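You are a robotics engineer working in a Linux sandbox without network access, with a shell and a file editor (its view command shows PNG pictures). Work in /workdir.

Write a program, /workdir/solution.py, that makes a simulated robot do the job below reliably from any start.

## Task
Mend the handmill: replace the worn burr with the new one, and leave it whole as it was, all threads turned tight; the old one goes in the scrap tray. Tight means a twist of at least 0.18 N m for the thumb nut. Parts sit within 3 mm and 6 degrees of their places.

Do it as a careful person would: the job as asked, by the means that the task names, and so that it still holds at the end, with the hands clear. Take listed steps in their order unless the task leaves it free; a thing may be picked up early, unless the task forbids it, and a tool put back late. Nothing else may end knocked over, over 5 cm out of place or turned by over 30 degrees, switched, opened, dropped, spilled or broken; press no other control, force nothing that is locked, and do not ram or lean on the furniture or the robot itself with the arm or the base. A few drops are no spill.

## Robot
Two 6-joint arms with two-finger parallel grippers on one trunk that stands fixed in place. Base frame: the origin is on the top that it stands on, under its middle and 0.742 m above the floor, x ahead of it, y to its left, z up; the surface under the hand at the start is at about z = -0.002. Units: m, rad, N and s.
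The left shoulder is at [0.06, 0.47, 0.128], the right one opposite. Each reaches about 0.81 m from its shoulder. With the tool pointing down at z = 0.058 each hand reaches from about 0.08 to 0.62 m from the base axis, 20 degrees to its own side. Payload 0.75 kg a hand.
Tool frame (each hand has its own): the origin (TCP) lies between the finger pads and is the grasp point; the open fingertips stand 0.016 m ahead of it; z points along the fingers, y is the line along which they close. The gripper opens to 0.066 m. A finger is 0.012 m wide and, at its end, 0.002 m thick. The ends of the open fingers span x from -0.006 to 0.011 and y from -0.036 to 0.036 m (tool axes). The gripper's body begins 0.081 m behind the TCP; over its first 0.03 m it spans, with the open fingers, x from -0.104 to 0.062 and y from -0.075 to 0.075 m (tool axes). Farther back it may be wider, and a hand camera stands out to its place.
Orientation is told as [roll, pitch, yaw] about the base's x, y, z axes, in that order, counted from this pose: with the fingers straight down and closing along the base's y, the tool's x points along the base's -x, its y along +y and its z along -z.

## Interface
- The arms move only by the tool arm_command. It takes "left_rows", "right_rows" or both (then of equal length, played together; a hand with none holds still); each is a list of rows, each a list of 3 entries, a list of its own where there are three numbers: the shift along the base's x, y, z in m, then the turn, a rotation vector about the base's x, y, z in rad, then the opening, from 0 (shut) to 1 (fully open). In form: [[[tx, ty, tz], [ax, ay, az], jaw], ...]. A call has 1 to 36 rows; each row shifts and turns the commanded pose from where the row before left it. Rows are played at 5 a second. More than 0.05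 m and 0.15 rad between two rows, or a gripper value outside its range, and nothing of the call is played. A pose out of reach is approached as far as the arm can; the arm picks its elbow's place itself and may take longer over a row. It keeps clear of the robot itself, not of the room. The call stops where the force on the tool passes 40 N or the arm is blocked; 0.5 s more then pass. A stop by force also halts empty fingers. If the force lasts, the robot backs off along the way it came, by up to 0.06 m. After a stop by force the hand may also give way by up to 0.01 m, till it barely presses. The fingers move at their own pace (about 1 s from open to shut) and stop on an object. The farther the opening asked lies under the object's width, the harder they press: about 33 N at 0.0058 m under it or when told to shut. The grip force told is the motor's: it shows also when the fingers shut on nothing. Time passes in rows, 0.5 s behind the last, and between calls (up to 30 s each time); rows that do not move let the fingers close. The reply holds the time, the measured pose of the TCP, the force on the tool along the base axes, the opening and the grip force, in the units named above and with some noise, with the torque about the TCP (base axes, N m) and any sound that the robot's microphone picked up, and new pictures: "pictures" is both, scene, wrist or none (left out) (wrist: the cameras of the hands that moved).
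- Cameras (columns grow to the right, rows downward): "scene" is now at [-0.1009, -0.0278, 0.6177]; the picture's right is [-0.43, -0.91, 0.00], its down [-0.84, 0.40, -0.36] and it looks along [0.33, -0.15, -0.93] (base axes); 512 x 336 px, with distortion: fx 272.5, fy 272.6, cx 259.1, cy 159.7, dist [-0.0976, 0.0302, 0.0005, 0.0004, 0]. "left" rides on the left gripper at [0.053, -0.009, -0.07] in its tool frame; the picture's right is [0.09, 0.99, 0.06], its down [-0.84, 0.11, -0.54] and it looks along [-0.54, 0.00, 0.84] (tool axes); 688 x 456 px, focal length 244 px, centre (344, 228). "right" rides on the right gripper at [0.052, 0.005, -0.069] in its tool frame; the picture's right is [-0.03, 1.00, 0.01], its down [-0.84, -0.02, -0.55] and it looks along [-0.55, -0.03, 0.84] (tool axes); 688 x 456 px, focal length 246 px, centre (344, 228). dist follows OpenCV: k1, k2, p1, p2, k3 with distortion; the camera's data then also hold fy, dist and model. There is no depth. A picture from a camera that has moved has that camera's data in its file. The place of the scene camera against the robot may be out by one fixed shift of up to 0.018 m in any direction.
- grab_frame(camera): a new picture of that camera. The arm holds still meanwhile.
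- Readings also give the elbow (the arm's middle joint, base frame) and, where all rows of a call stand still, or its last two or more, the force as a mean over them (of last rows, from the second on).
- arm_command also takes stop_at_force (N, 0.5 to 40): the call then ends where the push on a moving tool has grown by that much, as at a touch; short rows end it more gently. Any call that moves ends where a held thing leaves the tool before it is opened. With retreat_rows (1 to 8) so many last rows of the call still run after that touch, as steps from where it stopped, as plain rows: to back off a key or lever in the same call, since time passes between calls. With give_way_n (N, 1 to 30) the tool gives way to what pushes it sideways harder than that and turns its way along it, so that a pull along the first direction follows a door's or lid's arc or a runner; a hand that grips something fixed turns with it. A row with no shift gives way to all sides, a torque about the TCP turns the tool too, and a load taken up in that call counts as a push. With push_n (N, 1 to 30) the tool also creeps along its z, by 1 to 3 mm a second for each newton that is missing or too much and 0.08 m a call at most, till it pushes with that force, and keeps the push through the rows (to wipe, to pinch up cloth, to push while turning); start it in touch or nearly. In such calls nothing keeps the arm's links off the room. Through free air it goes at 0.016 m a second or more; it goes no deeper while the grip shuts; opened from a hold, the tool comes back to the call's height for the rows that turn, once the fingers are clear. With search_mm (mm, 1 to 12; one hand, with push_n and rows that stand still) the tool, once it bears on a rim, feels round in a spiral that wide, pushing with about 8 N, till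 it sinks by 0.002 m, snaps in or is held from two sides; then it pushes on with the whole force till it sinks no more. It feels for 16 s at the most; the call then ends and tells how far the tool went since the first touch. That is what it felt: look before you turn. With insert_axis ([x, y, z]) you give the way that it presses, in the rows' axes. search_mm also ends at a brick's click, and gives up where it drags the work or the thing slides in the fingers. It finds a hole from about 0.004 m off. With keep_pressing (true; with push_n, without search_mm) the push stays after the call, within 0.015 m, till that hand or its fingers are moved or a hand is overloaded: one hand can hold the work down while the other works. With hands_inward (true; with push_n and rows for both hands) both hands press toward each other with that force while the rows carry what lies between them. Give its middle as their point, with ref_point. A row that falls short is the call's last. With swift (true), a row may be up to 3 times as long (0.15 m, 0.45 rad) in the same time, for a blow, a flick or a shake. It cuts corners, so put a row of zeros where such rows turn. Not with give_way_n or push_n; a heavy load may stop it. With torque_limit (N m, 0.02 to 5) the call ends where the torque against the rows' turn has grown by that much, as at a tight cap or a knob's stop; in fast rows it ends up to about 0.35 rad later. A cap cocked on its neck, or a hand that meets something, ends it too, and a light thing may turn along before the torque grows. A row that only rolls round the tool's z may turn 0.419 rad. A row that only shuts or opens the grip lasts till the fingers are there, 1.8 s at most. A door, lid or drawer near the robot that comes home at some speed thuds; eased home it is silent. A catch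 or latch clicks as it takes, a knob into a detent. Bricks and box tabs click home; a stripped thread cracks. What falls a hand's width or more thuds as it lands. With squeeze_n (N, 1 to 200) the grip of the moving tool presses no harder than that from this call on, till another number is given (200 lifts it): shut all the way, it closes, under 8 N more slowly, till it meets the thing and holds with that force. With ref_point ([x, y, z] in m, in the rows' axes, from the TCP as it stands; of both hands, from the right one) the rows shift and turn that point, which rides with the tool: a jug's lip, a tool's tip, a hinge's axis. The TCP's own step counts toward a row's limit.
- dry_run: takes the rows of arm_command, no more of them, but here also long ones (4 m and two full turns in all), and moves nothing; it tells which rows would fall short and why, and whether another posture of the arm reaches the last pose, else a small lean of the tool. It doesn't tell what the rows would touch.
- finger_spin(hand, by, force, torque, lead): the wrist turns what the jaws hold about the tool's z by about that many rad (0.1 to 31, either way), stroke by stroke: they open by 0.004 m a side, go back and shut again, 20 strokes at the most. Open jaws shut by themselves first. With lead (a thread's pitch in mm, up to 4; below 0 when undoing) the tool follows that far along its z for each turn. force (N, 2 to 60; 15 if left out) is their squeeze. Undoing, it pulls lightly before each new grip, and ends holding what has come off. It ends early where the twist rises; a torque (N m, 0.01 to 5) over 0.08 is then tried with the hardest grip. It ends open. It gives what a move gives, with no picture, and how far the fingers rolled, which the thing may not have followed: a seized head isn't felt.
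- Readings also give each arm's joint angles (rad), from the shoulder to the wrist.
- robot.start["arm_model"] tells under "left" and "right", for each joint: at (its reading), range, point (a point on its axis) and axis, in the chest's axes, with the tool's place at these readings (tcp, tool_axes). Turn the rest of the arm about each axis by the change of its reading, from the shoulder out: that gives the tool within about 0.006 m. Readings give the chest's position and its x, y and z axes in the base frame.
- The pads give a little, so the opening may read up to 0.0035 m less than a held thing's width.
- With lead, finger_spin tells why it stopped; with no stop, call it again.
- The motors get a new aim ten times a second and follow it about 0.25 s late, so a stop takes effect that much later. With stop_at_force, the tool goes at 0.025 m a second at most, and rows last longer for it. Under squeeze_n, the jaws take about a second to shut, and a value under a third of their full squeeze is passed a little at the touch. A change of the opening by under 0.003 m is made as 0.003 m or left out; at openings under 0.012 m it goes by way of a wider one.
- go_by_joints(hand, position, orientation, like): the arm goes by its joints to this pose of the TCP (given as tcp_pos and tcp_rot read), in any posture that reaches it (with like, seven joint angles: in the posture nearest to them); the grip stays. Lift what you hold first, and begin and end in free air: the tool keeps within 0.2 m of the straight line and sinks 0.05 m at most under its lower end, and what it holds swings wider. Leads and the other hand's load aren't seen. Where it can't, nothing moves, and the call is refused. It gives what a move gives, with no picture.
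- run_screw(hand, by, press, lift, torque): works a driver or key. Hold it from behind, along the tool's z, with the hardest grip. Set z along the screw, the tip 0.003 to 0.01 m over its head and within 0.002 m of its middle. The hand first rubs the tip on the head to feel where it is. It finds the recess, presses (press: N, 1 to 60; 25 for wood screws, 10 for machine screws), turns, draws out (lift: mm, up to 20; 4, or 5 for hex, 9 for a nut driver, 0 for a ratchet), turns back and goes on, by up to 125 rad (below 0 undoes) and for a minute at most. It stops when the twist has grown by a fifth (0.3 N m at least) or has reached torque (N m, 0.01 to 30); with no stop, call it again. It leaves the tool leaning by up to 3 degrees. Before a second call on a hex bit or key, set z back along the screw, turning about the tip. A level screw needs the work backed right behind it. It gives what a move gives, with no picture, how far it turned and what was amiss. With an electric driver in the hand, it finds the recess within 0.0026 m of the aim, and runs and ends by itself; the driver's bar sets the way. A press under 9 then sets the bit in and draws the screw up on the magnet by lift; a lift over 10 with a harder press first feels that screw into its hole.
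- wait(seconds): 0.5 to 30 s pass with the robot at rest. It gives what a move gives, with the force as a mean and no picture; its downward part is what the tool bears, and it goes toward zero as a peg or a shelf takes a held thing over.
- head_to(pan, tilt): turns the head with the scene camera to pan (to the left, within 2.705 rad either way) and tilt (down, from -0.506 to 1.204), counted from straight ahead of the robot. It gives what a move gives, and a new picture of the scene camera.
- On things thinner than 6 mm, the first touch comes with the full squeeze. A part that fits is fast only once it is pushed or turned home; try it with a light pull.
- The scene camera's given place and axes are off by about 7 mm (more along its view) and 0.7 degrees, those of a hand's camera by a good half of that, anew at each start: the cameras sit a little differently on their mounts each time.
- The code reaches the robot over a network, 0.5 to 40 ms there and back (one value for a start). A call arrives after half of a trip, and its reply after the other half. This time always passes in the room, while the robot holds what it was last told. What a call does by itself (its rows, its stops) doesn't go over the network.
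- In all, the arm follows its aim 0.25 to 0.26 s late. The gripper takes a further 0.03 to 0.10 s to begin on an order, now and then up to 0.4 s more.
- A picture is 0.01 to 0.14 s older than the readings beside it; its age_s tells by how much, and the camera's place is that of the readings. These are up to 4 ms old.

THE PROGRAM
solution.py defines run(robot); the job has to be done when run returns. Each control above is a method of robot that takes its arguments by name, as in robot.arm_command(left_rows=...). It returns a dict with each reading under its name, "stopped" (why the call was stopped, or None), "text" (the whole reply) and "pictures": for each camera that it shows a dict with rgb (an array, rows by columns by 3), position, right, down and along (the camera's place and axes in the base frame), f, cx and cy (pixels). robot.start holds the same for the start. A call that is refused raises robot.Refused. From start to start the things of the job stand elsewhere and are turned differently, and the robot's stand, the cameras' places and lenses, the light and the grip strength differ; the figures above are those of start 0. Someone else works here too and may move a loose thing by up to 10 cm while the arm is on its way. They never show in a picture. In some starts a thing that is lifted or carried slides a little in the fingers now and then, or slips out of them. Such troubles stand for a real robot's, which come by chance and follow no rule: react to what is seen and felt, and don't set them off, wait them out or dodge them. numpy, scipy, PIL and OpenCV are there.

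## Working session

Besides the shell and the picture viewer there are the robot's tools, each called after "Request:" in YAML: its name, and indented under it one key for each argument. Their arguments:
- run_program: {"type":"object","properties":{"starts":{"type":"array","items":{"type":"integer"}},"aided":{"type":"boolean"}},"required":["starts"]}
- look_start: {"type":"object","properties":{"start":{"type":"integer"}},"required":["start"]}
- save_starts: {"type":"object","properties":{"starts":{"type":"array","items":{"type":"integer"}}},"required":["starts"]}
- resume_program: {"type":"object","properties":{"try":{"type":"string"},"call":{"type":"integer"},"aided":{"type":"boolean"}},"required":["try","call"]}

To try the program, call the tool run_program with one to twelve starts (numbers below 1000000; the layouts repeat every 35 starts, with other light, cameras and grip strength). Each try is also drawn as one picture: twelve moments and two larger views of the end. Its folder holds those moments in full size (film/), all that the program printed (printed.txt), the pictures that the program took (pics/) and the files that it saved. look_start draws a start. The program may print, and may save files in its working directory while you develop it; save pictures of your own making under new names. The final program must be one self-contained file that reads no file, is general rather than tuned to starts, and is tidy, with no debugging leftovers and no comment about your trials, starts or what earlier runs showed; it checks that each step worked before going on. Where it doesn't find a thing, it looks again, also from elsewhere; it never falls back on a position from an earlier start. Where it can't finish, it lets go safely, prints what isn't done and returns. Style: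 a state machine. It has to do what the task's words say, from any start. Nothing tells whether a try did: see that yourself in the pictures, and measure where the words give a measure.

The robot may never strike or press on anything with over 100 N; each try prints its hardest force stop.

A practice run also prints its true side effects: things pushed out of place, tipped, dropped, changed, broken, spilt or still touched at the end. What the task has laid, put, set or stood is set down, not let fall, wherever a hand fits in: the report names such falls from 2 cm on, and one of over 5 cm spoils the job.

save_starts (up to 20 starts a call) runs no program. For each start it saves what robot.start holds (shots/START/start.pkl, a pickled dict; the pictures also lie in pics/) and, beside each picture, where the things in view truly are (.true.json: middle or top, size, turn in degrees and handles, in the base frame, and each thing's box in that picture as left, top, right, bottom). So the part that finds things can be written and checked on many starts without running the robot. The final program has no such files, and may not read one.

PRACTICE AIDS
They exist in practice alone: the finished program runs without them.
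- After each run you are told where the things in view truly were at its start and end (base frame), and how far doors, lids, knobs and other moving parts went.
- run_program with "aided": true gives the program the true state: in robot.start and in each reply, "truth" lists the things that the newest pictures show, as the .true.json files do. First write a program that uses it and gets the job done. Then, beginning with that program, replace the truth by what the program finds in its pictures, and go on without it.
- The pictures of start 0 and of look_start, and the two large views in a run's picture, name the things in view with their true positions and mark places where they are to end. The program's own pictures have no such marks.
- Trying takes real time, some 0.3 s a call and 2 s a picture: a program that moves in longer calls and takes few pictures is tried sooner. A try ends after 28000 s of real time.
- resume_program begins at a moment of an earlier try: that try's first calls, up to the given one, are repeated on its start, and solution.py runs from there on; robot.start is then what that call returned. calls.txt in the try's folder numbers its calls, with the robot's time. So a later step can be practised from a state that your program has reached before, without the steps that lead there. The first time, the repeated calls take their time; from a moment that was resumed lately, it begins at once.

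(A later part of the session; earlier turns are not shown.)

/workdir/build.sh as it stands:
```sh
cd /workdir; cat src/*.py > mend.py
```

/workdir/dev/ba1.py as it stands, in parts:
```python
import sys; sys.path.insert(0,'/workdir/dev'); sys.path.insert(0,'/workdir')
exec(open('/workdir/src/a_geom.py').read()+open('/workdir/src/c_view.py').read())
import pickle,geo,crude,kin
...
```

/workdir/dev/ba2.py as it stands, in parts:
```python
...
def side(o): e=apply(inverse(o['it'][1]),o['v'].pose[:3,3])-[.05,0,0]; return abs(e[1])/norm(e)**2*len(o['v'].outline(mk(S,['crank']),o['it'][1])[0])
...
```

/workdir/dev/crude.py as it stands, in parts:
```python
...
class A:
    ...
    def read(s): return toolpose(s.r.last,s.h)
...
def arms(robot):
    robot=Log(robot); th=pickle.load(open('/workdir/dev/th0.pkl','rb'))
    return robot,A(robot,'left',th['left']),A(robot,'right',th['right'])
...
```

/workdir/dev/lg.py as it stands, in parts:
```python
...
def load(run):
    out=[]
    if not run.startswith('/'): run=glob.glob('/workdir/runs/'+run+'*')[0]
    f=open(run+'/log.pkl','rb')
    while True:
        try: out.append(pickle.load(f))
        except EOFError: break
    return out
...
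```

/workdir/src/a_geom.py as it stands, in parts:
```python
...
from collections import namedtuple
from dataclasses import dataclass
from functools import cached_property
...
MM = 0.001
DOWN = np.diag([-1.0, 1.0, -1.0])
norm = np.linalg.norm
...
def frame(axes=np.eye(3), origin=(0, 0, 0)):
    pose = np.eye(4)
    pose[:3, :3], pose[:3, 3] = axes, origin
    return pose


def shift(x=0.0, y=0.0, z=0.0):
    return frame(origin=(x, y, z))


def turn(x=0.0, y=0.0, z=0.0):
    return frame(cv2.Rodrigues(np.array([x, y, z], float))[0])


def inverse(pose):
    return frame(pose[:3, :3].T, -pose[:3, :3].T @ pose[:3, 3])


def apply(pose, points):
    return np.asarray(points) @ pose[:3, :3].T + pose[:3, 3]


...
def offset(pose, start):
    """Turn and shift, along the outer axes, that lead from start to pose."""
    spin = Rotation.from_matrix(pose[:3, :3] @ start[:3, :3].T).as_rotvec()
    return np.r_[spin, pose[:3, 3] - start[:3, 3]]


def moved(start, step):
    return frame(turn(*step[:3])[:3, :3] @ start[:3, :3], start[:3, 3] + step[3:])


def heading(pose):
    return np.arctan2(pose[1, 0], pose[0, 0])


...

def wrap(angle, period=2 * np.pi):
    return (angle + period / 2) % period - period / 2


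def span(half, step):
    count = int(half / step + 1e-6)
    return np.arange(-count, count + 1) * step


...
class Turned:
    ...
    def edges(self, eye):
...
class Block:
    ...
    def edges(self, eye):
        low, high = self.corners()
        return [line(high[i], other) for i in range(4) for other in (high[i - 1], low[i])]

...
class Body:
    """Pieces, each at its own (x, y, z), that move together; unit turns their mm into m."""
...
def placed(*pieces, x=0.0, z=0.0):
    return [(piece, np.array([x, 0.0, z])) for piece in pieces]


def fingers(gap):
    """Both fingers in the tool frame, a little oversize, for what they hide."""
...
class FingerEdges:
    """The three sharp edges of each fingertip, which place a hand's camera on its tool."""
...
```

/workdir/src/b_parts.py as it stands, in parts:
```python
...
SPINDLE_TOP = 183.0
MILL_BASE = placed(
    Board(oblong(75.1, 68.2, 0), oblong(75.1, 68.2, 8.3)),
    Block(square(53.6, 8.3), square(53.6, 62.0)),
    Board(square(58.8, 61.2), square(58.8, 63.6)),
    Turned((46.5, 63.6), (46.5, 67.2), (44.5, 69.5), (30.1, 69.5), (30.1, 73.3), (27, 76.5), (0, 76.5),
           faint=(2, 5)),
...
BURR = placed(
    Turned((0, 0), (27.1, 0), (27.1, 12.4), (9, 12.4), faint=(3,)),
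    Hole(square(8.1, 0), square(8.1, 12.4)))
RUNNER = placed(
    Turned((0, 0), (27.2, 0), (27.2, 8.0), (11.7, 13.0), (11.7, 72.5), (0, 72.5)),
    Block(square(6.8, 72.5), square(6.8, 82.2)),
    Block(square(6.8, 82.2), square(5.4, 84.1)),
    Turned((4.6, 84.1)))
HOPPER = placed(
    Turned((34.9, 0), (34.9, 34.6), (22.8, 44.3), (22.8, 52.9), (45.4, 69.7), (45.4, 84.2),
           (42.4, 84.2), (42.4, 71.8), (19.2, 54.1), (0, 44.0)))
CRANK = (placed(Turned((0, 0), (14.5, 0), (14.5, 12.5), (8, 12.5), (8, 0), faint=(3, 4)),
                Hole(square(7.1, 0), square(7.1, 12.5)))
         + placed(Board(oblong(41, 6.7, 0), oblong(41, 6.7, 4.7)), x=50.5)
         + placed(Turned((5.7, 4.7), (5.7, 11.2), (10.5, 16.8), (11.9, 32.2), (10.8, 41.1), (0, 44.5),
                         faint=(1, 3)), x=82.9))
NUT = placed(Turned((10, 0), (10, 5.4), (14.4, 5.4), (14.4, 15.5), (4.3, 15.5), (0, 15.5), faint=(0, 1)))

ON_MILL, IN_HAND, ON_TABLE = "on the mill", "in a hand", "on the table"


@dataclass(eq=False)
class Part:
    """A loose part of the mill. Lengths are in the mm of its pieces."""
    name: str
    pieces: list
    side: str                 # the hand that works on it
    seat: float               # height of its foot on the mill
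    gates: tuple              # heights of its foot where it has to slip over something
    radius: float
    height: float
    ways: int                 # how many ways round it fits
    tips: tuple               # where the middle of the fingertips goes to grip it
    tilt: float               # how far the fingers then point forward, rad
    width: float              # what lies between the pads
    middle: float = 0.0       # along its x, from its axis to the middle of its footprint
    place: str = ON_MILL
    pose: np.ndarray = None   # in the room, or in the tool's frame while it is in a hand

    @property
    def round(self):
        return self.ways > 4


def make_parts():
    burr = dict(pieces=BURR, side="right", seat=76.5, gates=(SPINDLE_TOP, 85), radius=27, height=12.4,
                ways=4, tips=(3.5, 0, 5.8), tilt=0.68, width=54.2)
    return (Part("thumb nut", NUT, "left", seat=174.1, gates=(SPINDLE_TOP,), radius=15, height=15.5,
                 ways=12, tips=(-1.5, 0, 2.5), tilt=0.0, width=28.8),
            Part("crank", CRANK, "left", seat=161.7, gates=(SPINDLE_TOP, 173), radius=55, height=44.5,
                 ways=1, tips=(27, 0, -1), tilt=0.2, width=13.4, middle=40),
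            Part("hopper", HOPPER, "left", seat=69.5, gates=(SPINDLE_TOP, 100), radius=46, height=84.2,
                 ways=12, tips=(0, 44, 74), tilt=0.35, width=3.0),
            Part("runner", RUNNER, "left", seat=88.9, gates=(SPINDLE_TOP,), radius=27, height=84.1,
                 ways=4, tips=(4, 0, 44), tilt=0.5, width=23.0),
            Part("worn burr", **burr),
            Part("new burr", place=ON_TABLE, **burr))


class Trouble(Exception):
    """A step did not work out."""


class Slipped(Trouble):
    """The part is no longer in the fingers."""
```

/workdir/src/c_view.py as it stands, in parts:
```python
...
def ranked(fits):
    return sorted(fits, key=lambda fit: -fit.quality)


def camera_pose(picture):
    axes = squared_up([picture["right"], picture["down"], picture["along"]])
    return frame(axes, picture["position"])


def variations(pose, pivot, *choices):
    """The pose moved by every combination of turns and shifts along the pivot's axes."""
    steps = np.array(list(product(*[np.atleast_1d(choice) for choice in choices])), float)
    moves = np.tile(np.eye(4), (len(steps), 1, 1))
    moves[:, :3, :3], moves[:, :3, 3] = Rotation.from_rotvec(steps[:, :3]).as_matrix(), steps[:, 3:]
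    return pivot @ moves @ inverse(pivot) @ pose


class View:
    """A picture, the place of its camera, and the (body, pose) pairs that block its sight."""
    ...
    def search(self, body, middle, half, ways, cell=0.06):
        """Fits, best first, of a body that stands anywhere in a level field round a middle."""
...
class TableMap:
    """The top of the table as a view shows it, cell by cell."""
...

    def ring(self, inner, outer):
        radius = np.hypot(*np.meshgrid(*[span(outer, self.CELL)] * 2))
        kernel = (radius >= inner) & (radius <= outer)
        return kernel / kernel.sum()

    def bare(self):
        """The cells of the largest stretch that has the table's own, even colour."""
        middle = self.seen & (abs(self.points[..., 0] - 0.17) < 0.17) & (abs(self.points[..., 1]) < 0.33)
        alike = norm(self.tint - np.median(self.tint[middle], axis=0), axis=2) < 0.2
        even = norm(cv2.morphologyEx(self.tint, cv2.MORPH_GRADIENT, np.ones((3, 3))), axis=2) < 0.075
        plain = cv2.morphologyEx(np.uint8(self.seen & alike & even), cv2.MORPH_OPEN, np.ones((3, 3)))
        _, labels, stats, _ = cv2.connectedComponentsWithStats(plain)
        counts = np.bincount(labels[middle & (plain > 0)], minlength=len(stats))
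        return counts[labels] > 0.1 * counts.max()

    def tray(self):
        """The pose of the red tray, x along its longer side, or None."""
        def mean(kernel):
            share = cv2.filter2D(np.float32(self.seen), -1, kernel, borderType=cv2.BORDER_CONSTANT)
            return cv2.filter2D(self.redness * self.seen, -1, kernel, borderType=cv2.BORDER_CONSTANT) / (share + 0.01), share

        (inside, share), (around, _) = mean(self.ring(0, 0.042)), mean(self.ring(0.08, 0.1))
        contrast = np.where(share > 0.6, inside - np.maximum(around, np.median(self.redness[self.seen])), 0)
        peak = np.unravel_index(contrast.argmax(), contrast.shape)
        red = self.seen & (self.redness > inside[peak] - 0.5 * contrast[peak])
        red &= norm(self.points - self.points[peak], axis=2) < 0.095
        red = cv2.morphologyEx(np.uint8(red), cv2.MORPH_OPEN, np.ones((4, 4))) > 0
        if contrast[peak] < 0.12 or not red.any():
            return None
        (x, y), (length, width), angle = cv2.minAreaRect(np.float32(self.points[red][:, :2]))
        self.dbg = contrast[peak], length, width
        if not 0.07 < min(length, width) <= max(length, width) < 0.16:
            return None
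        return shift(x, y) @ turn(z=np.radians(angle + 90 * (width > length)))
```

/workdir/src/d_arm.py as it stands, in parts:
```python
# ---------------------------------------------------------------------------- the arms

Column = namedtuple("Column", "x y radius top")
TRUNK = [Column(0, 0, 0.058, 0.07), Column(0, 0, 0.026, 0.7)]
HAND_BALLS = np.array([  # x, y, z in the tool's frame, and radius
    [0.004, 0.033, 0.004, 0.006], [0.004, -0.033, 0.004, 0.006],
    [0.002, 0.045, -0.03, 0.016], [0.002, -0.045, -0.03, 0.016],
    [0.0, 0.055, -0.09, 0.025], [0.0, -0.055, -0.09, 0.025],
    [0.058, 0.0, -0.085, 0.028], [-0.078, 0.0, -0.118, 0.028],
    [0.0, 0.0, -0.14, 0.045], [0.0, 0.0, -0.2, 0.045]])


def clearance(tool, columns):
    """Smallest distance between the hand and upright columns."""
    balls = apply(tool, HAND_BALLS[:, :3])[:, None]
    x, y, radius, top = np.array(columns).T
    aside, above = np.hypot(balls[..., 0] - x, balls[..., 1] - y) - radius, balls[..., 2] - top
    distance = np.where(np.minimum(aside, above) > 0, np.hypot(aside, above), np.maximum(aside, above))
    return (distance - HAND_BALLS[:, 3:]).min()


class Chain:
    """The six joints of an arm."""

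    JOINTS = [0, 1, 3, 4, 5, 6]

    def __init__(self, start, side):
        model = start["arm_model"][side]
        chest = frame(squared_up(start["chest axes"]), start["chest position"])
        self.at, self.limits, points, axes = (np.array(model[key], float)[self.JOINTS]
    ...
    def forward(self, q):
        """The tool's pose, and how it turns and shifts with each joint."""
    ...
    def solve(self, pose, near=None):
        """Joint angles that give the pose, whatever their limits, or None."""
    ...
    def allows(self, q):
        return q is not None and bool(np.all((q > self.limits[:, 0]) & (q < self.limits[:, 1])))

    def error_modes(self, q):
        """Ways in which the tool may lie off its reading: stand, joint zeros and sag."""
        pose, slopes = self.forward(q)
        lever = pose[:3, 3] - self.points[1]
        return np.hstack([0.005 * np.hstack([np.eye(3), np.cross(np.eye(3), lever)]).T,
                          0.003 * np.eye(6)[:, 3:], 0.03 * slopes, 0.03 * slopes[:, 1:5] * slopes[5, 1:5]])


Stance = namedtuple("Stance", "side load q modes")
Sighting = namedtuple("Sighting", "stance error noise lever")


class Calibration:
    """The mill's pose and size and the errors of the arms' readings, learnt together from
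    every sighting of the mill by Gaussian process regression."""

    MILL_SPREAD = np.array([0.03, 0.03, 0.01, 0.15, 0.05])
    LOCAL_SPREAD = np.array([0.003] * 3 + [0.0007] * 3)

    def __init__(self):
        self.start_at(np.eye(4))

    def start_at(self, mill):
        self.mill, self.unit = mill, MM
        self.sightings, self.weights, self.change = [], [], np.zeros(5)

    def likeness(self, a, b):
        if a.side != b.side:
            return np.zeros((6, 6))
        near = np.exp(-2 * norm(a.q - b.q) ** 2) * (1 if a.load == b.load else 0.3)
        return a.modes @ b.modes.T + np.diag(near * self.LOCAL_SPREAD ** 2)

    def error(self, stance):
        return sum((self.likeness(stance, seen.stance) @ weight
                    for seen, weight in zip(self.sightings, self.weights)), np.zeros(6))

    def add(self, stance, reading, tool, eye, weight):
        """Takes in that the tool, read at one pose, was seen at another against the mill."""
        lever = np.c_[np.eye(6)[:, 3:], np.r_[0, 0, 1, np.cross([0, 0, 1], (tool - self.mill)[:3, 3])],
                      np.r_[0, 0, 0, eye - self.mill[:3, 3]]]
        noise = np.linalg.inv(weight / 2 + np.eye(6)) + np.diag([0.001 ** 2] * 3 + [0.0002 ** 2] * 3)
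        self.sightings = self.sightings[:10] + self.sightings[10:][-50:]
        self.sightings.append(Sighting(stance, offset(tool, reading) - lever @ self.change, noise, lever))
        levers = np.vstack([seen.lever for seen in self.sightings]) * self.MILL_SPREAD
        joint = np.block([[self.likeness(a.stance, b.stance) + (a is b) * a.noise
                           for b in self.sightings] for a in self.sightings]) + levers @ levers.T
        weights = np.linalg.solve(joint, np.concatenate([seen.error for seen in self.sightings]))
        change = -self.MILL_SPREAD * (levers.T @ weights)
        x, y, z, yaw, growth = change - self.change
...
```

View /workdir/pics/a.png

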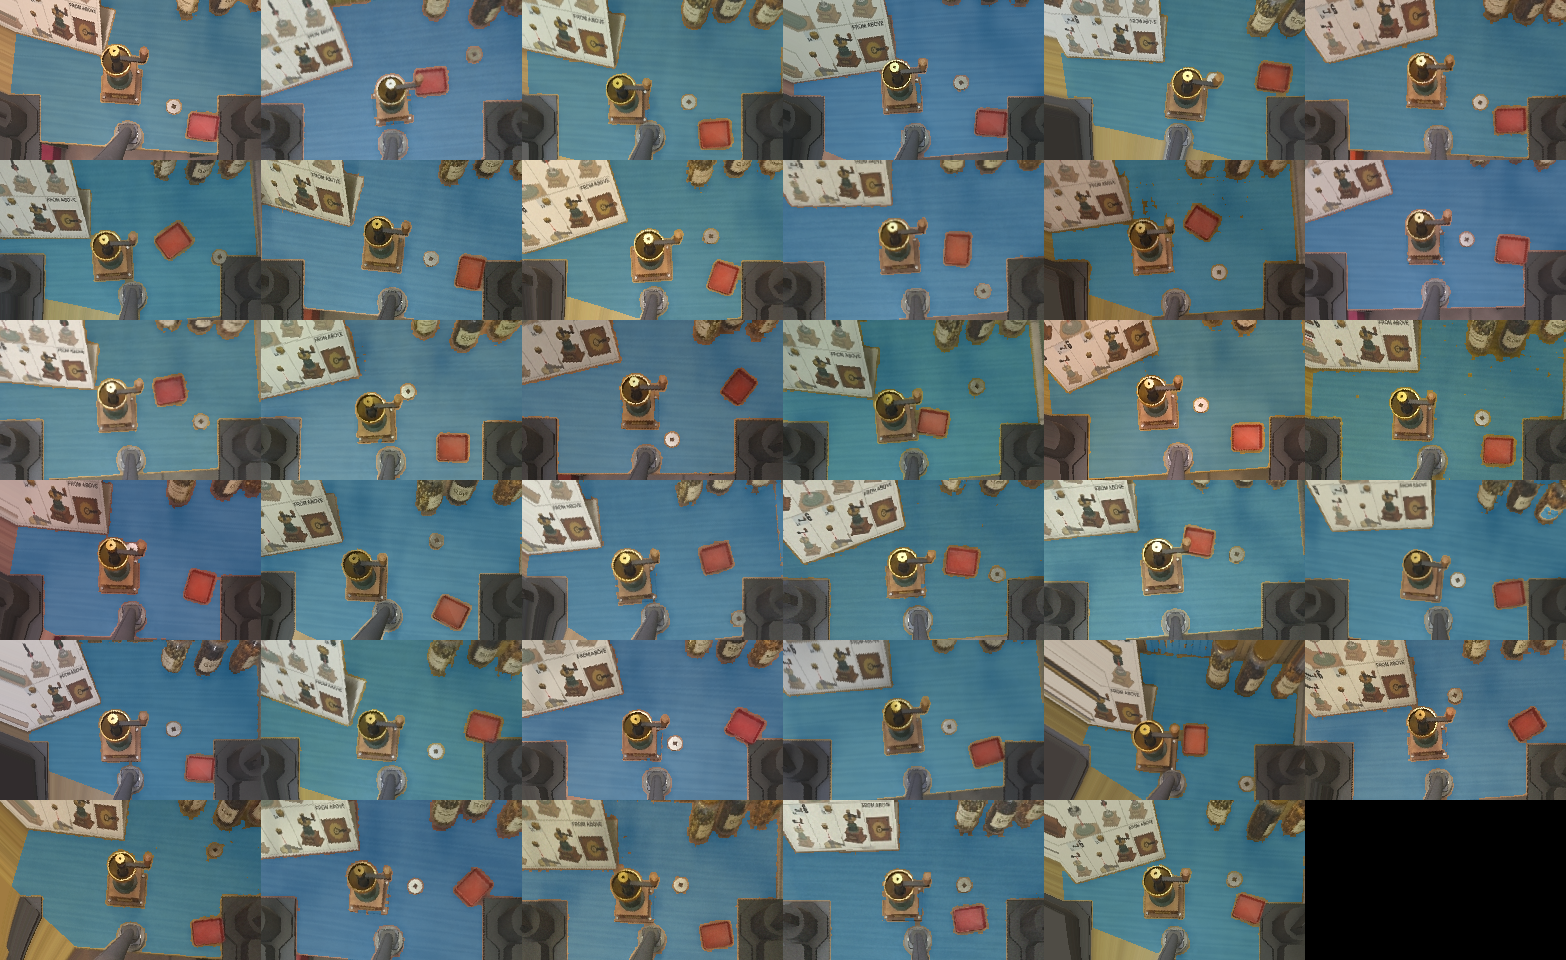

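```bash
cd /workdir && python3 - <<'E'
s=open('src/a_geom.py').read()
s=s.replace('''def wrap(angle''','''def upright(pose):
    return shift(*pose[:3, 3]) @ turn(z=heading(pose))


def apart(a, b):
    """Level distance between two poses."""
    return norm(a[:2, 3] - b[:2, 3])


def wrap(angle''')
open('src/a_geom.py','w').write(s)

s=open('src/b_parts.py').read()
i=s.index('@dataclass'); j=s.index('class Trouble')
s=s[:i]+'''@dataclass(eq=False)
class Part:
    """A loose part of the mill. Lengths are in the mm of its pieces."""
    name: str
    pieces: list
    side: str                 # the hand that works on it
    seat: float               # height of its foot on the mill
    gates: tuple              # heights of its foot where it has to slip over something
    radius: float
    height: float
    ways: int                 # how many ways round it fits
    tips: tuple               # where the middle of the fingertips goes to grip it
    tilt: float               # how far the fingers then point forward, rad
    width: float              # what lies between the pads
    grips: int = 24           # from how many sides it can be gripped
    middle: float = 0.0       # along its x, from its axis to the middle of its footprint
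    landmark: bool = False    # it still sits exactly as the maker put it
    place: str = ON_MILL
    pose: np.ndarray = field(default_factory=frame)    # against its seat, the tool or the room


def make_parts():
    burr = dict(pieces=BURR, side="right", seat=76.5, gates=(SPINDLE_TOP, 85), radius=27, height=12.4,
                ways=4, tips=(3.5, 0, 5.8), tilt=0.68, width=54.2)
    return (Part("thumb nut", NUT, "left", seat=174.1, gates=(SPINDLE_TOP,), radius=15, height=15.5,
                 ways=12, tips=(-1.5, 0, 2.5), tilt=0.0, width=28.8),
            Part("crank", CRANK, "left", seat=161.7, gates=(SPINDLE_TOP, 173), radius=55, height=44.5,
                 ways=1, tips=(27, 0, -2), tilt=0.2, width=13.4, grips=2, middle=40),
            Part("hopper", HOPPER, "left", seat=69.5, gates=(SPINDLE_TOP, 100), radius=46, height=84.2,
                 ways=12, tips=(0, 44, 74), tilt=0.35, width=3.0, landmark=True),
            Part("runner", RUNNER, "right", seat=88.9, gates=(SPINDLE_TOP,), radius=27, height=84.1,
                 ways=4, tips=(4, 0, 44), tilt=0.5, width=23.0, landmark=True),
            Part("worn burr", landmark=True, **burr),
            Part("new burr", place=LOST, **burr))


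'''+s[j:]
s=s.replace('''ON_MILL, IN_HAND, ON_TABLE = "on the mill", "in a hand", "on the table"''','''ON_MILL, IN_HAND, ON_TABLE = "on the mill", "in a hand", "on the table"
IN_TRAY, LOST = "in the scrap tray", "not found"''')
open('src/b_parts.py','w').write(s)
s=open('src/a_geom.py').read().replace('from dataclasses import dataclass','from dataclasses import dataclass, field'); open('src/a_geom.py','w').write(s)

s=open('src/c_view.py').read()
i=s.index('    def ring(self, inner, outer)')
s=s[:i]+'''    def ring(self, inner, outer):
        radius = np.hypot(*np.meshgrid(*[span(outer, self.CELL)] * 2))
        return np.uint8((radius >= inner) & (radius <= outer))

    def without_specks(self, cells, radius):
        return cv2.morphologyEx(np.uint8(cells), cv2.MORPH_OPEN, self.ring(0, radius)) > 0

    def depth(self, cells):
        """How far each of the cells lies from their border."""
        return self.CELL * cv2.distanceTransform(np.uint8(cells), cv2.DIST_L2, 5)

    @cached_property
    def bare(self):
        """The cells of the large stretches that have the table's own, even colour."""
        x, y, _ = np.moveaxis(self.points, -1, 0)
        middle = self.seen & (abs(x - 0.17) < 0.17) & (abs(y) < 0.33)
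        alike = norm(self.tint - np.median(self.tint[middle], axis=0), axis=2) < 0.2
        even = norm(cv2.morphologyEx(self.tint, cv2.MORPH_GRADIENT, np.ones((3, 3))), axis=2) < 0.075
        plain = self.without_specks(self.seen & alike & even, 0.006)
        count, labels = cv2.connectedComponents(np.uint8(plain))
        sizes = np.bincount(labels[middle & plain], minlength=count)
        return sizes[labels] > 0.1 * sizes.max()

    def mean_redness(self, inner, outer):
        """The redness in a ring round each cell, and the share of that ring which is seen."""
        ring = self.ring(inner, outer)
        total, share = (cv2.filter2D(np.float32(values), -1, ring / ring.sum(), borderType=cv2.BORDER_CONSTANT)
                        for values in (self.redness * self.seen, self.seen))
        return total / (share + 1e-3), share

    def tray(self, likely=True):
        """The pose of the red tray among the likely cells, x along its longer side, or None."""
        (inside, share), (around, _) = self.mean_redness(0, 0.042), self.mean_redness(0.08, 0.1)
        contrast = (inside - np.maximum(around, np.median(self.redness[self.seen]))) * (share > 0.6) * likely
        while contrast.max() > 0.15:
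            peak = np.unravel_index(contrast.argmax(), contrast.shape)
            near = norm(self.points - self.points[peak], axis=2) < 0.095
            red = self.without_specks(near & self.seen & (self.redness > inside[peak] - contrast[peak] / 2), 0.009)
            if red.sum() * self.CELL ** 2 > 0.007:
                (x, y), (length, width), angle = cv2.minAreaRect(np.float32(self.points[red][:, :2]))
                if 0.075 < min(length, width) < 0.125 and max(length, width) < 0.15:
                    return shift(x, y) @ turn(z=np.radians(angle + 90 * (width > length)))
            contrast[near] = 0
        return None


'''
open('src/c_view.py','w').write(s)

s=open('src/d_arm.py').read()
i=s.index('class Chain'); j=s.index('Stance = namedtuple')
chain=s[i:j]
new='''# ---------------------------------------------------------------------------- the arms

class Link:
    """The robot, and its newest readings."""

    def __init__(self, robot):
        self.robot, self.readings = robot, robot.start

    def call(self, control, **arguments):
        try:
            reply = getattr(self.robot, control)(**arguments)
        except self.robot.Refused as refusal:
            raise Trouble(f"the robot refused {control}: {refusal}") from refusal
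        if "left_tcp_pos" in reply:
            self.readings = reply
        return reply

    def picture(self, camera):
        return self.call("grab_frame", camera=camera)["pictures"][camera]


'''+chain+'''Stance = namedtuple("Stance", "side load q modes")
Sighting = namedtuple("Sighting", "stance reading mount eye noise")


class Calibration:
    """The mill's pose and size and the errors of the arms' readings, learnt together from
    every sighting of the mill by Gaussian process regression."""

    MILL_SPREAD = np.array([0.03, 0.03, 0.03, 0.15, 0.05])
    LOCAL_SPREAD = np.array([0.003] * 3 + [0.0007] * 3)

    def __init__(self):
        self.start_at(frame())

    def start_at(self, mill):
        self.mill, self.unit = mill, MM
        self.sightings, self.weights, self.change = [], [], np.zeros(5)

    def likeness(self, a, b):
        if a.side != b.side:
            return np.zeros((6, 6))
        near = np.exp(-2 * norm(a.q - b.q) ** 2) * (1 if a.load is b.load else 0.3)
        return a.modes @ b.modes.T + np.diag(near * self.LOCAL_SPREAD ** 2)

    def error(self, stance):
        return sum((self.likeness(stance, seen.stance) @ weight
                    for seen, weight in zip(self.sightings, self.weights)), np.zeros(6))

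    def add(self, arm, eye, weight):
        """Takes in that the arm's camera was found at a pose in the mill's frame."""
        noise = np.linalg.inv(weight / 2 + np.eye(6)) + np.diag([0.001 ** 2] * 3 + [0.0002 ** 2] * 3)
        self.sightings = self.sightings[:40] + self.sightings[40:][-40:]
        self.sightings.append(Sighting(arm.stance(arm.joints()), arm.reading(), arm.camera,
                                       frame(eye[:3, :3], eye[:3, 3] / self.unit), noise))
        joint = np.block([[self.likeness(a.stance, b.stance) + (a is b) * a.noise
                           for b in self.sightings] for a in self.sightings])
        for _ in range(2):
            errors, levers = map(np.concatenate, zip(*map(self.shown_error, self.sightings)))
            spread = levers * self.MILL_SPREAD
            weights = np.linalg.solve(joint + spread @ spread.T, errors - levers @ self.change)
            change = -self.MILL_SPREAD * (spread.T @ weights)
            x, y, z, yaw, growth = change - self.change
            self.mill, self.unit = moved(self.mill, np.array([0, 0, yaw, x, y, z])), self.unit * np.exp(growth)
            self.weights, self.change = weights.reshape(-1, 6), change

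    def shown_error(self, seen):
        """The error of the reading that a sighting shows, and how it hangs on the mill's
        place, heading and size."""
        eye = self.mill @ frame(seen.eye[:3, :3], seen.eye[:3, 3] * self.unit)
        tool = eye @ inverse(seen.mount)
        return offset(tool, seen.reading), np.c_[
            np.eye(6)[:, 3:], np.r_[0, 0, 1, np.cross([0, 0, 1], (tool - self.mill)[:3, 3])],
            np.r_[0, 0, 0, (eye - self.mill)[:3, 3]]]


class Arm:
    """One arm. Its joints are soft and stick, so each is aimed a little beyond its goal: by the
    friction's play in the way it has to go, and by a bias that is learnt from where it ends."""

    FULL_GAP = 0.066
    PLAY = np.array([0.004, 0.009, 0.004, 0.0015, 0.0015, 0.002])

    def __init__(self, link, side, calibration):
        self.link, self.side, self.calibration = link, side, calibration
        self.chain = Chain(link.robot.start, side)
        self.aim = self.reading()
        self.bias = np.array([0, -0.008, -0.01, 0, 0.004, 0])
        self.jaw = 1.0
        self.load = None
        self.camera = None

    def tells(self, what):
        return np.array(self.link.readings[f"{self.side}_{what}"], float)

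    def reading(self):
        return frame(Rotation.from_euler("xyz", self.tells("tcp_rot")).as_matrix() @ DOWN,
                     self.tells("tcp_pos"))

    def gap(self):
        return float(self.tells("finger_gap"))

    def twist(self):
        """The torque with which the tool turns what it holds about its z."""
        return -self.tells("moment") @ self.reading()[:3, 2]

    def joints(self):
        told = self.tells("joint angles")[Chain.JOINTS]
        fine = self.chain.solve(self.reading(), told)
        return told if fine is None else fine

    def stance(self, q):
        return Stance(self.side, self.load, q, self.chain.error_modes(q))

    def pose(self):
        """Where the tool truly is."""
        return moved(self.reading(), self.calibration.error(self.stance(self.joints())))

    def posture(self, pose, near=None):
        """Joint readings at which the tool truly is at the pose, or None."""
        q = self.chain.solve(pose) if near is None else near
        for _ in range(3):
            if q is not None:
                q = self.chain.solve(moved(pose, -self.calibration.error(self.stance(q))), q)
        return q if self.chain.allows(q) else None

    def place_camera(self, picture):
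        """Finds the camera's pose on the tool from the open fingers in its picture."""
        view = View(picture, inverse(self.reading()) @ camera_pose(picture))
        aside = span(0.009, MM)
        poses = variations(frame(), view.pose, 0, 0, 0, aside, aside, span(0.01, 2 * MM))
        fit = view.fit(Body(placed(FingerEdges(self.FULL_GAP))), frame(), view.pose,
                       [0.009] * 3 + [0.005] * 3, poses)
        if fit.quality > 0.6:
            self.camera = inverse(fit.pose) @ view.pose

    def send(self, aims, **options):
        """Plays tool poses as rows. True if a stop that was asked for ended them."""
        for first in range(0, len(aims), 36):
            batch = aims[first:first + 36]
            steps = [offset(b, a) for a, b in zip([self.aim] + batch, batch)]
            rows = [[step[3:].tolist(), step[:3].tolist(), float(self.jaw)] for step in steps]
            reply = self.link.call("arm_command", **{f"{self.side}_rows": rows}, **options)
            why = reply["stopped"] or ("out of reach" if "out of reach" in reply["text"] else "")
            self.aim = self.reading() if why else batch[-1]
            if self.load and ("left the tool" in why or self.gap() < 0.1 * MM * self.load.width):
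                raise Slipped(f"the {self.load.name} slipped out of the fingers")
            if why and "asked" not in why:
                raise Trouble(f"the {self.side} arm was held up: {why}")
            if why:
                return True
        return False

    def drive(self, path, learn=True):
        """Leads the joints along a path."""
        ways = np.clip((path[-1] - self.joints()) / 0.0015, -1, 1)
        aims = np.array(path) + self.bias + self.PLAY * ways
        self.send([self.chain.forward(q)[0] for q in aims])
        if learn:
            miss = np.clip(path[-1] - self.joints(), -0.03, 0.03)
            self.bias = np.clip(self.bias + miss * np.clip(abs(miss) / 0.01, 0.3, 0.8), -0.07, 0.07)

    def glide(self, goal, step=0.006, learn=True):
        """Moves the tool in a straight line, by about step m a row."""
        start, q = self.reading(), self.joints()
        last = self.posture(goal, q)
        if last is None:
            raise Trouble(f"the {self.side} arm cannot reach there")
        whole = offset(self.chain.forward(last)[0], start)
        count = int(max(norm(whole[3:]) / step, norm(whole[:3]) / 0.06)) + 2
        path = [self.chain.solve(moved(start, whole * share), q + share * (last - q))
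                for share in np.arange(1, count + 1) / count]
        self.drive([q for q in path if q is not None], learn)

    def settle(self, goal, within=MM, tries=7):
        """Glides until the tool, or the foot of what it holds, is that near to its goal."""
        point = self.load.pose if self.load else frame()
        for _ in range(tries):
            self.glide(goal)
            miss = offset(goal @ point, self.pose() @ point)
            if norm(miss[3:] * [1, 1, 0.7]) < within and norm(miss[:3]) < 0.015:
                return

    def open(self, gap=FULL_GAP):
        self.jaw, self.load = min(gap / self.FULL_GAP, 1.0), None
        self.send([self.aim] * 2)

    def shut(self):
        self.jaw = 0.0
        self.send([self.aim] * 2)

    def roll(self, angle):
        count = int(abs(angle) / 0.4) + 1
        self.send([self.aim @ turn(z=angle * (row + 1) / count) for row in range(count)])

    def screw(self, axis, angle, rise=0.0, step=0.145, **options):
        """Turns the tool about the z of a pose, and rises along it."""
        axis = inverse(self.pose()) @ axis
        shares = np.linspace(0, 1, int(abs(angle) / step) + 2)[1:]
        return self.send([self.aim @ axis @ shift(z=rise * share) @ turn(z=angle * share) @ inverse(axis)
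                          for share in shares], **options)


'''
open('src/d_arm.py','w').write(new)
E
cat > src/e_bench.py <<'E'
# ---------------------------------------------------------------------------- the bench

Column = namedtuple("Column", "x y radius top")
POLE = Column(0, 0, 0.026, 0.7)
SHOULDERS = np.array([[0.06, 0.47], [0.06, -0.47]])
HEAD_POSES = ((0.0, 1.12), (-0.6, 1.15), (0.6, 1.15))
SURE = 0.5


class Bench:
    """What is known of the things on the table, and the looks that keep it up to date."""

    def __init__(self, robot):
        self.link, self.calibration = Link(robot), Calibration()
        self.arms = {side: Arm(self.link, side, self.calibration) for side in ("left", "right")}
        self.parts = make_parts()
        self.nut, self.crank, self.hopper, self.runner, self.worn, self.new = self.parts
        self.tray = None
        self.bystanders = []
        self.scene_error = frame()

    @property
    def unit(self):
        return self.calibration.unit

    @property
    def level(self):
        return self.calibration.mill[2, 3]

    def on_spindle(self, height):
        return self.calibration.mill @ shift(z=height * self.unit)

    def holder(self, part):
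        if part.place == ON_MILL:
            return self.on_spindle(part.seat)
        return self.arms[part.side].pose() if part.place == IN_HAND else frame()

    def pose(self, part):
        return self.holder(part) @ part.pose

    def note(self, part, place, pose):
        part.place = place
        part.pose = inverse(self.holder(part)) @ pose

    def body(self, part):
        return Body(part.pieces, self.unit)

    def mill_body(self, parts=()):
        return Body(MILL_BASE + [(piece, at + [0, 0, part.seat]) for part in parts for piece, at in part.pieces],
                    self.unit)

    def others(self, *parts):
        return [part for part in self.parts if part.place != LOST and part not in parts]

    def solids(self, *without, mill=True):
        """All that may block a camera's sight, as (body, pose) pairs."""
        return ([(self.body(part), self.pose(part)) for part in self.others(*without)]
                + [(fingers(arm.gap()), arm.pose()) for arm in self.arms.values()]
                + [(self.mill_body(), self.calibration.mill)] * mill)

    def columns(self, *without):
        """All that a hand has to keep clear of, but for the robot's pole."""
        def column(pose, x, y, radius, top):
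            x, y, top = apply(pose, np.array([x, y, top]) * self.unit)
            return Column(x, y, radius * self.unit, top)

        mill = self.calibration.mill
        found = [Column(0, 0, 0.058, 0.07), *(Column(x, y, 0.07, 0.2) for x, y in SHOULDERS),
                 column(mill, 0, 0, 4, SPINDLE_TOP), column(mill, 0, 0, 58, 65), column(mill, 0, 0, 72, 9)]
        for x, y in product((1, -1), repeat=2):
            found += [column(mill, 40 * x, 40 * y, 25, 64), column(mill, 55 * x, 48 * y, 26, 9)]
        for part in self.others(*without):
            if part.place != IN_HAND:
                found.append(column(self.pose(part), part.middle, 0, part.radius, part.height))
        if self.tray is not None:
            found += [Column(*apply(self.tray, [0.029 * i, 0.024 * j, 0])[:2], 0.002, self.level + 0.022)
                      for i, j in product(range(-2, 3), repeat=2) if 2 in (abs(i), abs(j))]
        return np.array(found + self.bystanders)

    # The scene camera

    def scene(self, head=HEAD_POSES[0]):
        picture = self.link.call("head_to", pan=head[0], tilt=head[1])["pictures"]["scene"]
        return View(picture, self.scene_error @ camera_pose(picture))

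    def spot_mill(self):
        """Finds the mill roughly, and returns the view that shows it."""
        for head in HEAD_POSES:
            view = self.scene(head)
            fit = view.search(self.mill_body(self.others()), np.array([0.22, 0, 0]), (0.2, 0.36), 1)[0]
            if fit.quality > 0.38:
                self.calibration.start_at(upright(fit.pose))
                return view
        raise Trouble("the mill is not to be seen")

    def map_table(self, view, spotted):
        """Sets the scene camera right by the mill, and notes the tray and what else stands there."""
        body, mill = self.mill_body(self.others()), self.calibration.mill
        rough = shift(*spotted[:3, 3]) @ turn(z=heading(mill))
        sight = (rough - view.pose)[:3, 3]
        poses = np.concatenate([variations(shift(*sight * share) @ rough, view.pose, 0, 0, 0, *[span(0.006, 0.002)] * 2, 0)
                                for share in span(0.12, 0.01)])
        seen = view.fit(body, rough, rough, [0.015] * 3 + [0.03] * 3, poses).pose
        error = shift(*(mill - seen)[:3, 3])
        self.scene_error, view.pose, view.blockers = error @ self.scene_error, error @ view.pose, self.solids()
        table = TableMap(view, self.level + 0.01)
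        self.tray = table.tray()
        bulky = table.without_specks(table.seen & ~table.bare, 0.036)
        self.bystanders = []
        for (x, y, _), depth in zip(table.points[::4, ::4].reshape(-1, 3), table.depth(bulky)[::4, ::4].flat):
            if 0 < depth < 0.1 and (self.tray is None or apart(shift(x, y), self.tray) > 0.09):
                flat = x < 0.06 or norm(SHOULDERS - [x, y], axis=1).min() < 0.19
                self.bystanders.append(Column(x, y, 0.004, self.level + (0.02 if flat else 0.15 + 1.4 * depth)))

    def candidates(self, part, view, middle, half):
        """Fits of a part that may stand anywhere in a field on the table, best first."""
        view.blockers = self.solids(part)
        fits = view.search(self.body(part), np.array([*middle, self.level]), half, part.ways)
        return [fit for fit in fits if fit.quality > 0.35
                and all(apart(fit.pose, self.pose(other)) > 0.025 for other in self.others(part))]

    # The cameras on the hands

    def hand_view(self, arm):
        picture = self.link.picture(arm.side)
        if arm.camera is None:
            arm.place_camera(picture)
        if arm.camera is None:
            raise Trouble(f"the {arm.side} camera does not show its fingers")
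        return View(picture, arm.pose() @ arm.camera)

    def sight_mill(self, arm, view, near):
        """Corrects the arm's readings, if the view shows the mill near that pose."""
        landmarks = [part for part in self.parts if part.landmark]
        view.blockers = self.solids(*landmarks, mill=False)
        poses = variations(near, view.pose, 0, 0, 0, *[span(0.005, 0.00125)] * 3)
        fit = view.fit(self.mill_body(landmarks), near, shift(*arm.pose()[:3, 3]), [0.015] * 3 + [0.003] * 3, poses)
        if fit.quality > SURE:
            self.calibration.add(arm, inverse(fit.pose) @ view.pose, fit.weight)
            view.pose = arm.pose() @ arm.camera
        return fit.quality > SURE

    def first_look(self, arm):
        """Seeks the whole mill widely: first its hopper, then the rest about that."""
        view = self.hand_view(arm)
        view.blockers = self.solids(*self.parts, mill=False)
        near, aside = self.pose(self.hopper), span(0.045, 0.002)
        hopper = view.fit(self.body(self.hopper), near, near, [0.04] * 3 + [0.03] * 3,
                          variations(near, view.pose, 0, 0, 0, aside, aside, span(0.045, 0.005)), tries=5)
        if hopper.pose is None:
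            return False
        rim, tilts = upright(hopper.pose @ shift(z=self.hopper.height * self.unit)), span(0.12, 0.015)
        fits = []
        for quarter in range(4):
            near = rim @ turn(z=quarter * np.pi / 2) @ shift(z=-(self.hopper.seat + self.hopper.height) * self.unit)
            fits.append(view.fit(self.mill_body(self.others()), near, rim, [0.1] * 3 + [0.01] * 3,
                                 variations(near, rim, tilts, tilts, span(0.18, 0.03), 0, 0, 0)))
        seen = ranked(fits)[0].pose
        if not self.calibration.sightings:
            quarters = round(heading(inverse(self.calibration.mill) @ seen) / (np.pi / 2))
            self.calibration.start_at(self.calibration.mill @ turn(z=quarters * np.pi / 2))
        return abs(heading(inverse(self.calibration.mill) @ seen)) < 0.5 and self.sight_mill(arm, view, seen)

    def look(self, arm):
        view = self.hand_view(arm)
        if apart(arm.pose(), self.calibration.mill) < 0.2:
            self.sight_mill(arm, view, self.calibration.mill)
        return view

    def measure(self, part, view, reach=0.005):
        """Brings a part's pose up to date. True if the view shows it within that reach."""
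        view.blockers = self.solids(part)
        near, shifts, tilts = self.pose(part), span(reach, 0.00125), span(30 * reach, 0.03)
        if part.place == IN_HAND:
            pivot, spread = self.holder(part) @ shift(0.003, 0, 0.01), [0.02, 0.08, 0.02, 0.003, 0.0007, 0.003]
            poses = variations(near, pivot, 0, tilts, 0, shifts, 0, shifts)
        else:
            loose = part is self.crank and part.place == ON_MILL
            pivot = near = upright(near)
            spread = [0.015, 0.1 if loose else 0.015, 0.1, 0.005, 0.005, 0.003]
            poses = variations(near, pivot, 0, tilts if loose else 0, span(0.04, 0.04), shifts, shifts, shifts)
        fit = view.fit(self.body(part), near, pivot, spread, poses)
        if fit.quality > 0.45:
            self.note(part, part.place, fit.pose)
        return fit.quality > 0.45


# ---------------------------------------------------------------------------- planning

HAND_BALLS = np.array([  # x, y, z in the tool's frame, and radius
    [0.004, 0.033, 0.008, 0.005], [0.004, -0.033, 0.008, 0.005],
    [0.002, 0.045, -0.03, 0.016], [0.002, -0.045, -0.03, 0.016],
    [0.0, 0.055, -0.09, 0.025], [0.0, -0.055, -0.09, 0.025],
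    [0.058, 0.0, -0.085, 0.028], [-0.078, 0.0, -0.118, 0.028],
    [0.0, 0.0, -0.14, 0.045], [0.0, 0.0, -0.2, 0.045]])


def clearance(tool, columns, balls=HAND_BALLS):
    """Smallest distance between balls that ride on the tool and upright columns."""
    middles = apply(tool, balls[:, :3])[:, None]
    x, y, radius, top = np.array(columns).T
    aside, above = np.hypot(middles[..., 0] - x, middles[..., 1] - y) - radius, middles[..., 2] - top
    distance = np.where(np.minimum(aside, above) > 0, np.hypot(aside, above), np.maximum(aside, above))
    return (distance - balls[:, 3:]).min()


def circle(count):
    return [turn(z=2 * np.pi * index / count) for index in range(count)]


def vantage(target, tilt, distance):
    """The tool pose from which the camera, facing along the target's x, sees it below the fingers."""
    seen_at = np.array([0.052, 0, -0.07]) + distance * np.array([-0.4, 0, 0.92])
    return target @ turn(y=-tilt) @ frame(DOWN) @ shift(*-seen_at)


class Pilot:
    """Chooses poses that suit an arm, and takes it there clear of everything."""

    def __init__(self, bench, arm):
        self.bench, self.arm, self.chain = bench, arm, arm.chain

    def strain(self, tool, columns, lift=0.04):
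        """How awkward a tool pose is from which the arm must also rise; infinite if impossible."""
        q = self.chain.solve(tool)
        room = min(clearance(tool, columns), clearance(tool, [POLE]) - 0.012)
        if room < 0 or not self.chain.allows(q) or not self.chain.allows(self.chain.solve(shift(z=lift) @ tool, q)):
            return np.inf
        folded = 0.16 - norm((apply(tool, [0, 0, -0.2]) - self.chain.points[0])[:2])
        slack = np.minimum(q - self.chain.limits[:, 0], self.chain.limits[:, 1] - q).min()
        return norm([q[3] / 0.7, q[5] / 2.5, max(0.035 - room, 0) / 0.012, max(folded, 0) / 0.025,
                     max(0.2 - slack, 0) / 0.05]) ** 2

    def easiest(self, tools, *without):
        columns = self.bench.columns(*without)
        strains = [self.strain(tool, columns) for tool in tools]
        if min(strains) == np.inf:
            raise Trouble(f"the {self.arm.side} hand has no room there")
        return tools[np.argmin(strains)]

    def grip(self, part, side):
        """The tool's pose, in the part's frame, to grip it from one side."""
        return (side @ shift(*np.array(part.tips) * self.bench.unit) @ turn(y=-part.tilt) @ frame(DOWN)
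                @ shift(-0.0035, 0, -0.0154))

    def seating(self, part, grip, columns):
        """The strain of putting the part on the mill with a grip, and the best way round for it."""
        seat, lift = self.bench.on_spindle(part.seat), (SPINDLE_TOP + 25 - part.seat) * self.bench.unit
        ways = circle(part.ways)
        strains = [self.strain(seat @ way @ grip, columns, lift) + (index > 0 and part is not self.bench.new)
                   for index, way in enumerate(ways)]
        return min(strains), ways[np.argmin(strains)]

    def plan_grip(self, part):
        """A grip that suits the part both where it is and on the mill."""
        columns, pose = self.bench.columns(part), upright(self.bench.pose(part))
        lift = (SPINDLE_TOP + 25 - part.seat) * self.bench.unit if part.place == ON_MILL else 0.04
        grips = [self.grip(part, side) for side in circle(part.grips)]
        strains = [self.strain(pose @ grip, columns, lift) for grip in grips]
        strains = [strain if strain == np.inf else strain + 2 * self.seating(part, grip, columns)[0]
                   for strain, grip in zip(strains, grips)]
        if min(strains) == np.inf:
            raise Trouble(f"there is no way to grip the {part.name}")
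        return grips[np.argmin(strains)]

    def plan_parking(self, part, table):
        """A pose on the bare table for the part in the hand."""
        columns, mill = self.bench.columns(), self.bench.calibration.mill
        points, depths = table.points[::4, ::4].reshape(-1, 3), table.depth(table.bare)[::4, ::4].ravel()
        margins = np.minimum(depths, points[:, 0] + 0.02) - part.radius * self.bench.unit
        costs = ((np.maximum(0.06 - margins, 0) / 0.02) ** 2
                 + (norm(points[:, :2] - (mill[:2, 3] + self.chain.points[0, :2]) / 2, axis=1) / 0.2) ** 2)
        if part is self.bench.runner:
            needed = [self.bench.tray] + [self.bench.pose(self.bench.new)] * (self.bench.new.place != LOST)
            for pose in needed + [mill]:
                costs += (np.maximum(0.18 - norm(points[:, :2] - pose[:2, 3], axis=1), 0) / 0.025) ** 2
        best, least = None, np.inf
        for index in np.argsort(costs):
            if margins[index] < 0.012 or costs[index] >= min(least, 40):
                continue
            for way in circle(18):
                pose = shift(*points[index]) @ way @ shift(x=-part.middle * self.bench.unit)
                cost = costs[index] + self.strain(pose @ inverse(part.pose), columns, 0.1)
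                if cost < least:
                    best, least = pose, cost
        if best is None:
            raise Trouble(f"there is no room to set the {part.name} down")
        return best

    def sweep(self, start, end):
        """An eased path between two postures that swings out round the robot's pole."""
        whole = np.array([self.chain.forward(q)[1] @ (end - start) for q in np.linspace(start, end, 5)])
        count = int(max(norm(whole[:, 3:], axis=1).max() / 0.02, norm(whole[:, :3], axis=1).max() / 0.075)) + 3
        path = start + np.sin(np.linspace(0, np.pi / 2, count))[:, None] ** 2 * (end - start)
        room = min([0.04] + [clearance(self.chain.forward(q)[0], [POLE], self.balls()) for q in (start, end)])
        for q in path:
            while clearance(self.chain.forward(q)[0], [POLE], self.balls()) < room - MM:
                q[0] -= 0.005 * np.sign(self.chain.points[0, 1])
        return path

    def balls(self):
        part = self.arm.load
        if part is None:
            return np.vstack([HAND_BALLS, [0.004, 0, 0.012, 0.004]])
        points = apply(part.pose, self.bench.body(part).edges(np.array([0.1, 0, -1]))[0][::7])
        return np.vstack([HAND_BALLS, np.c_[points, np.zeros(len(points))]])

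    def travel(self, goal):
        """Goes up as far as needed, across, and down to the goal."""
        arm, columns, balls = self.arm, self.bench.columns(), self.balls()
        ends, postures = (arm.pose(), goal), (arm.joints(), arm.posture(goal))
        best, most = None, 0.002
        for height in np.arange(min(end[2, 3] for end in ends), 0.4, 0.015):
            raised = [shift(z=max(height - end[2, 3], 0)) @ end for end in ends]
            postures = [arm.posture(end, q) for end, q in zip(raised, postures)]
            if postures[0] is None or postures[1] is None:
                break
            path = self.sweep(*postures)
            errors = np.linspace(*[arm.calibration.error(arm.stance(q)) for q in postures], len(path))
            room = min(clearance(moved(self.chain.forward(q)[0], error), columns, balls)
                       for q, error in zip(path, errors))
            if room > most + MM:
                best, most = (raised, path), room
            if room > 0.025:
                break
        if best is None:
            raise Trouble(f"the {arm.side} arm finds no clear way")
        raised, path = best
        if raised[0][2, 3] > ends[0][2, 3]:
            arm.glide(raised[0], 0.015)
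        arm.drive(path)
        if raised[1][2, 3] > goal[2, 3]:
            arm.glide(goal, 0.015)

    def rest(self):
        """Draws the hand up beside its shoulder, out of the other's way and the camera's."""
        x, y, _ = self.chain.points[0]
        goal = shift(x, y, 0.36) @ turn(z=-0.5 * np.sign(y)) @ shift(x=0.19) @ frame(DOWN)
        if norm(offset(goal, self.arm.pose())[3:]) > 0.04:
            self.travel(goal)


E
sh build.sh; python3 -c "import mend"
```

```text
(no output)
```

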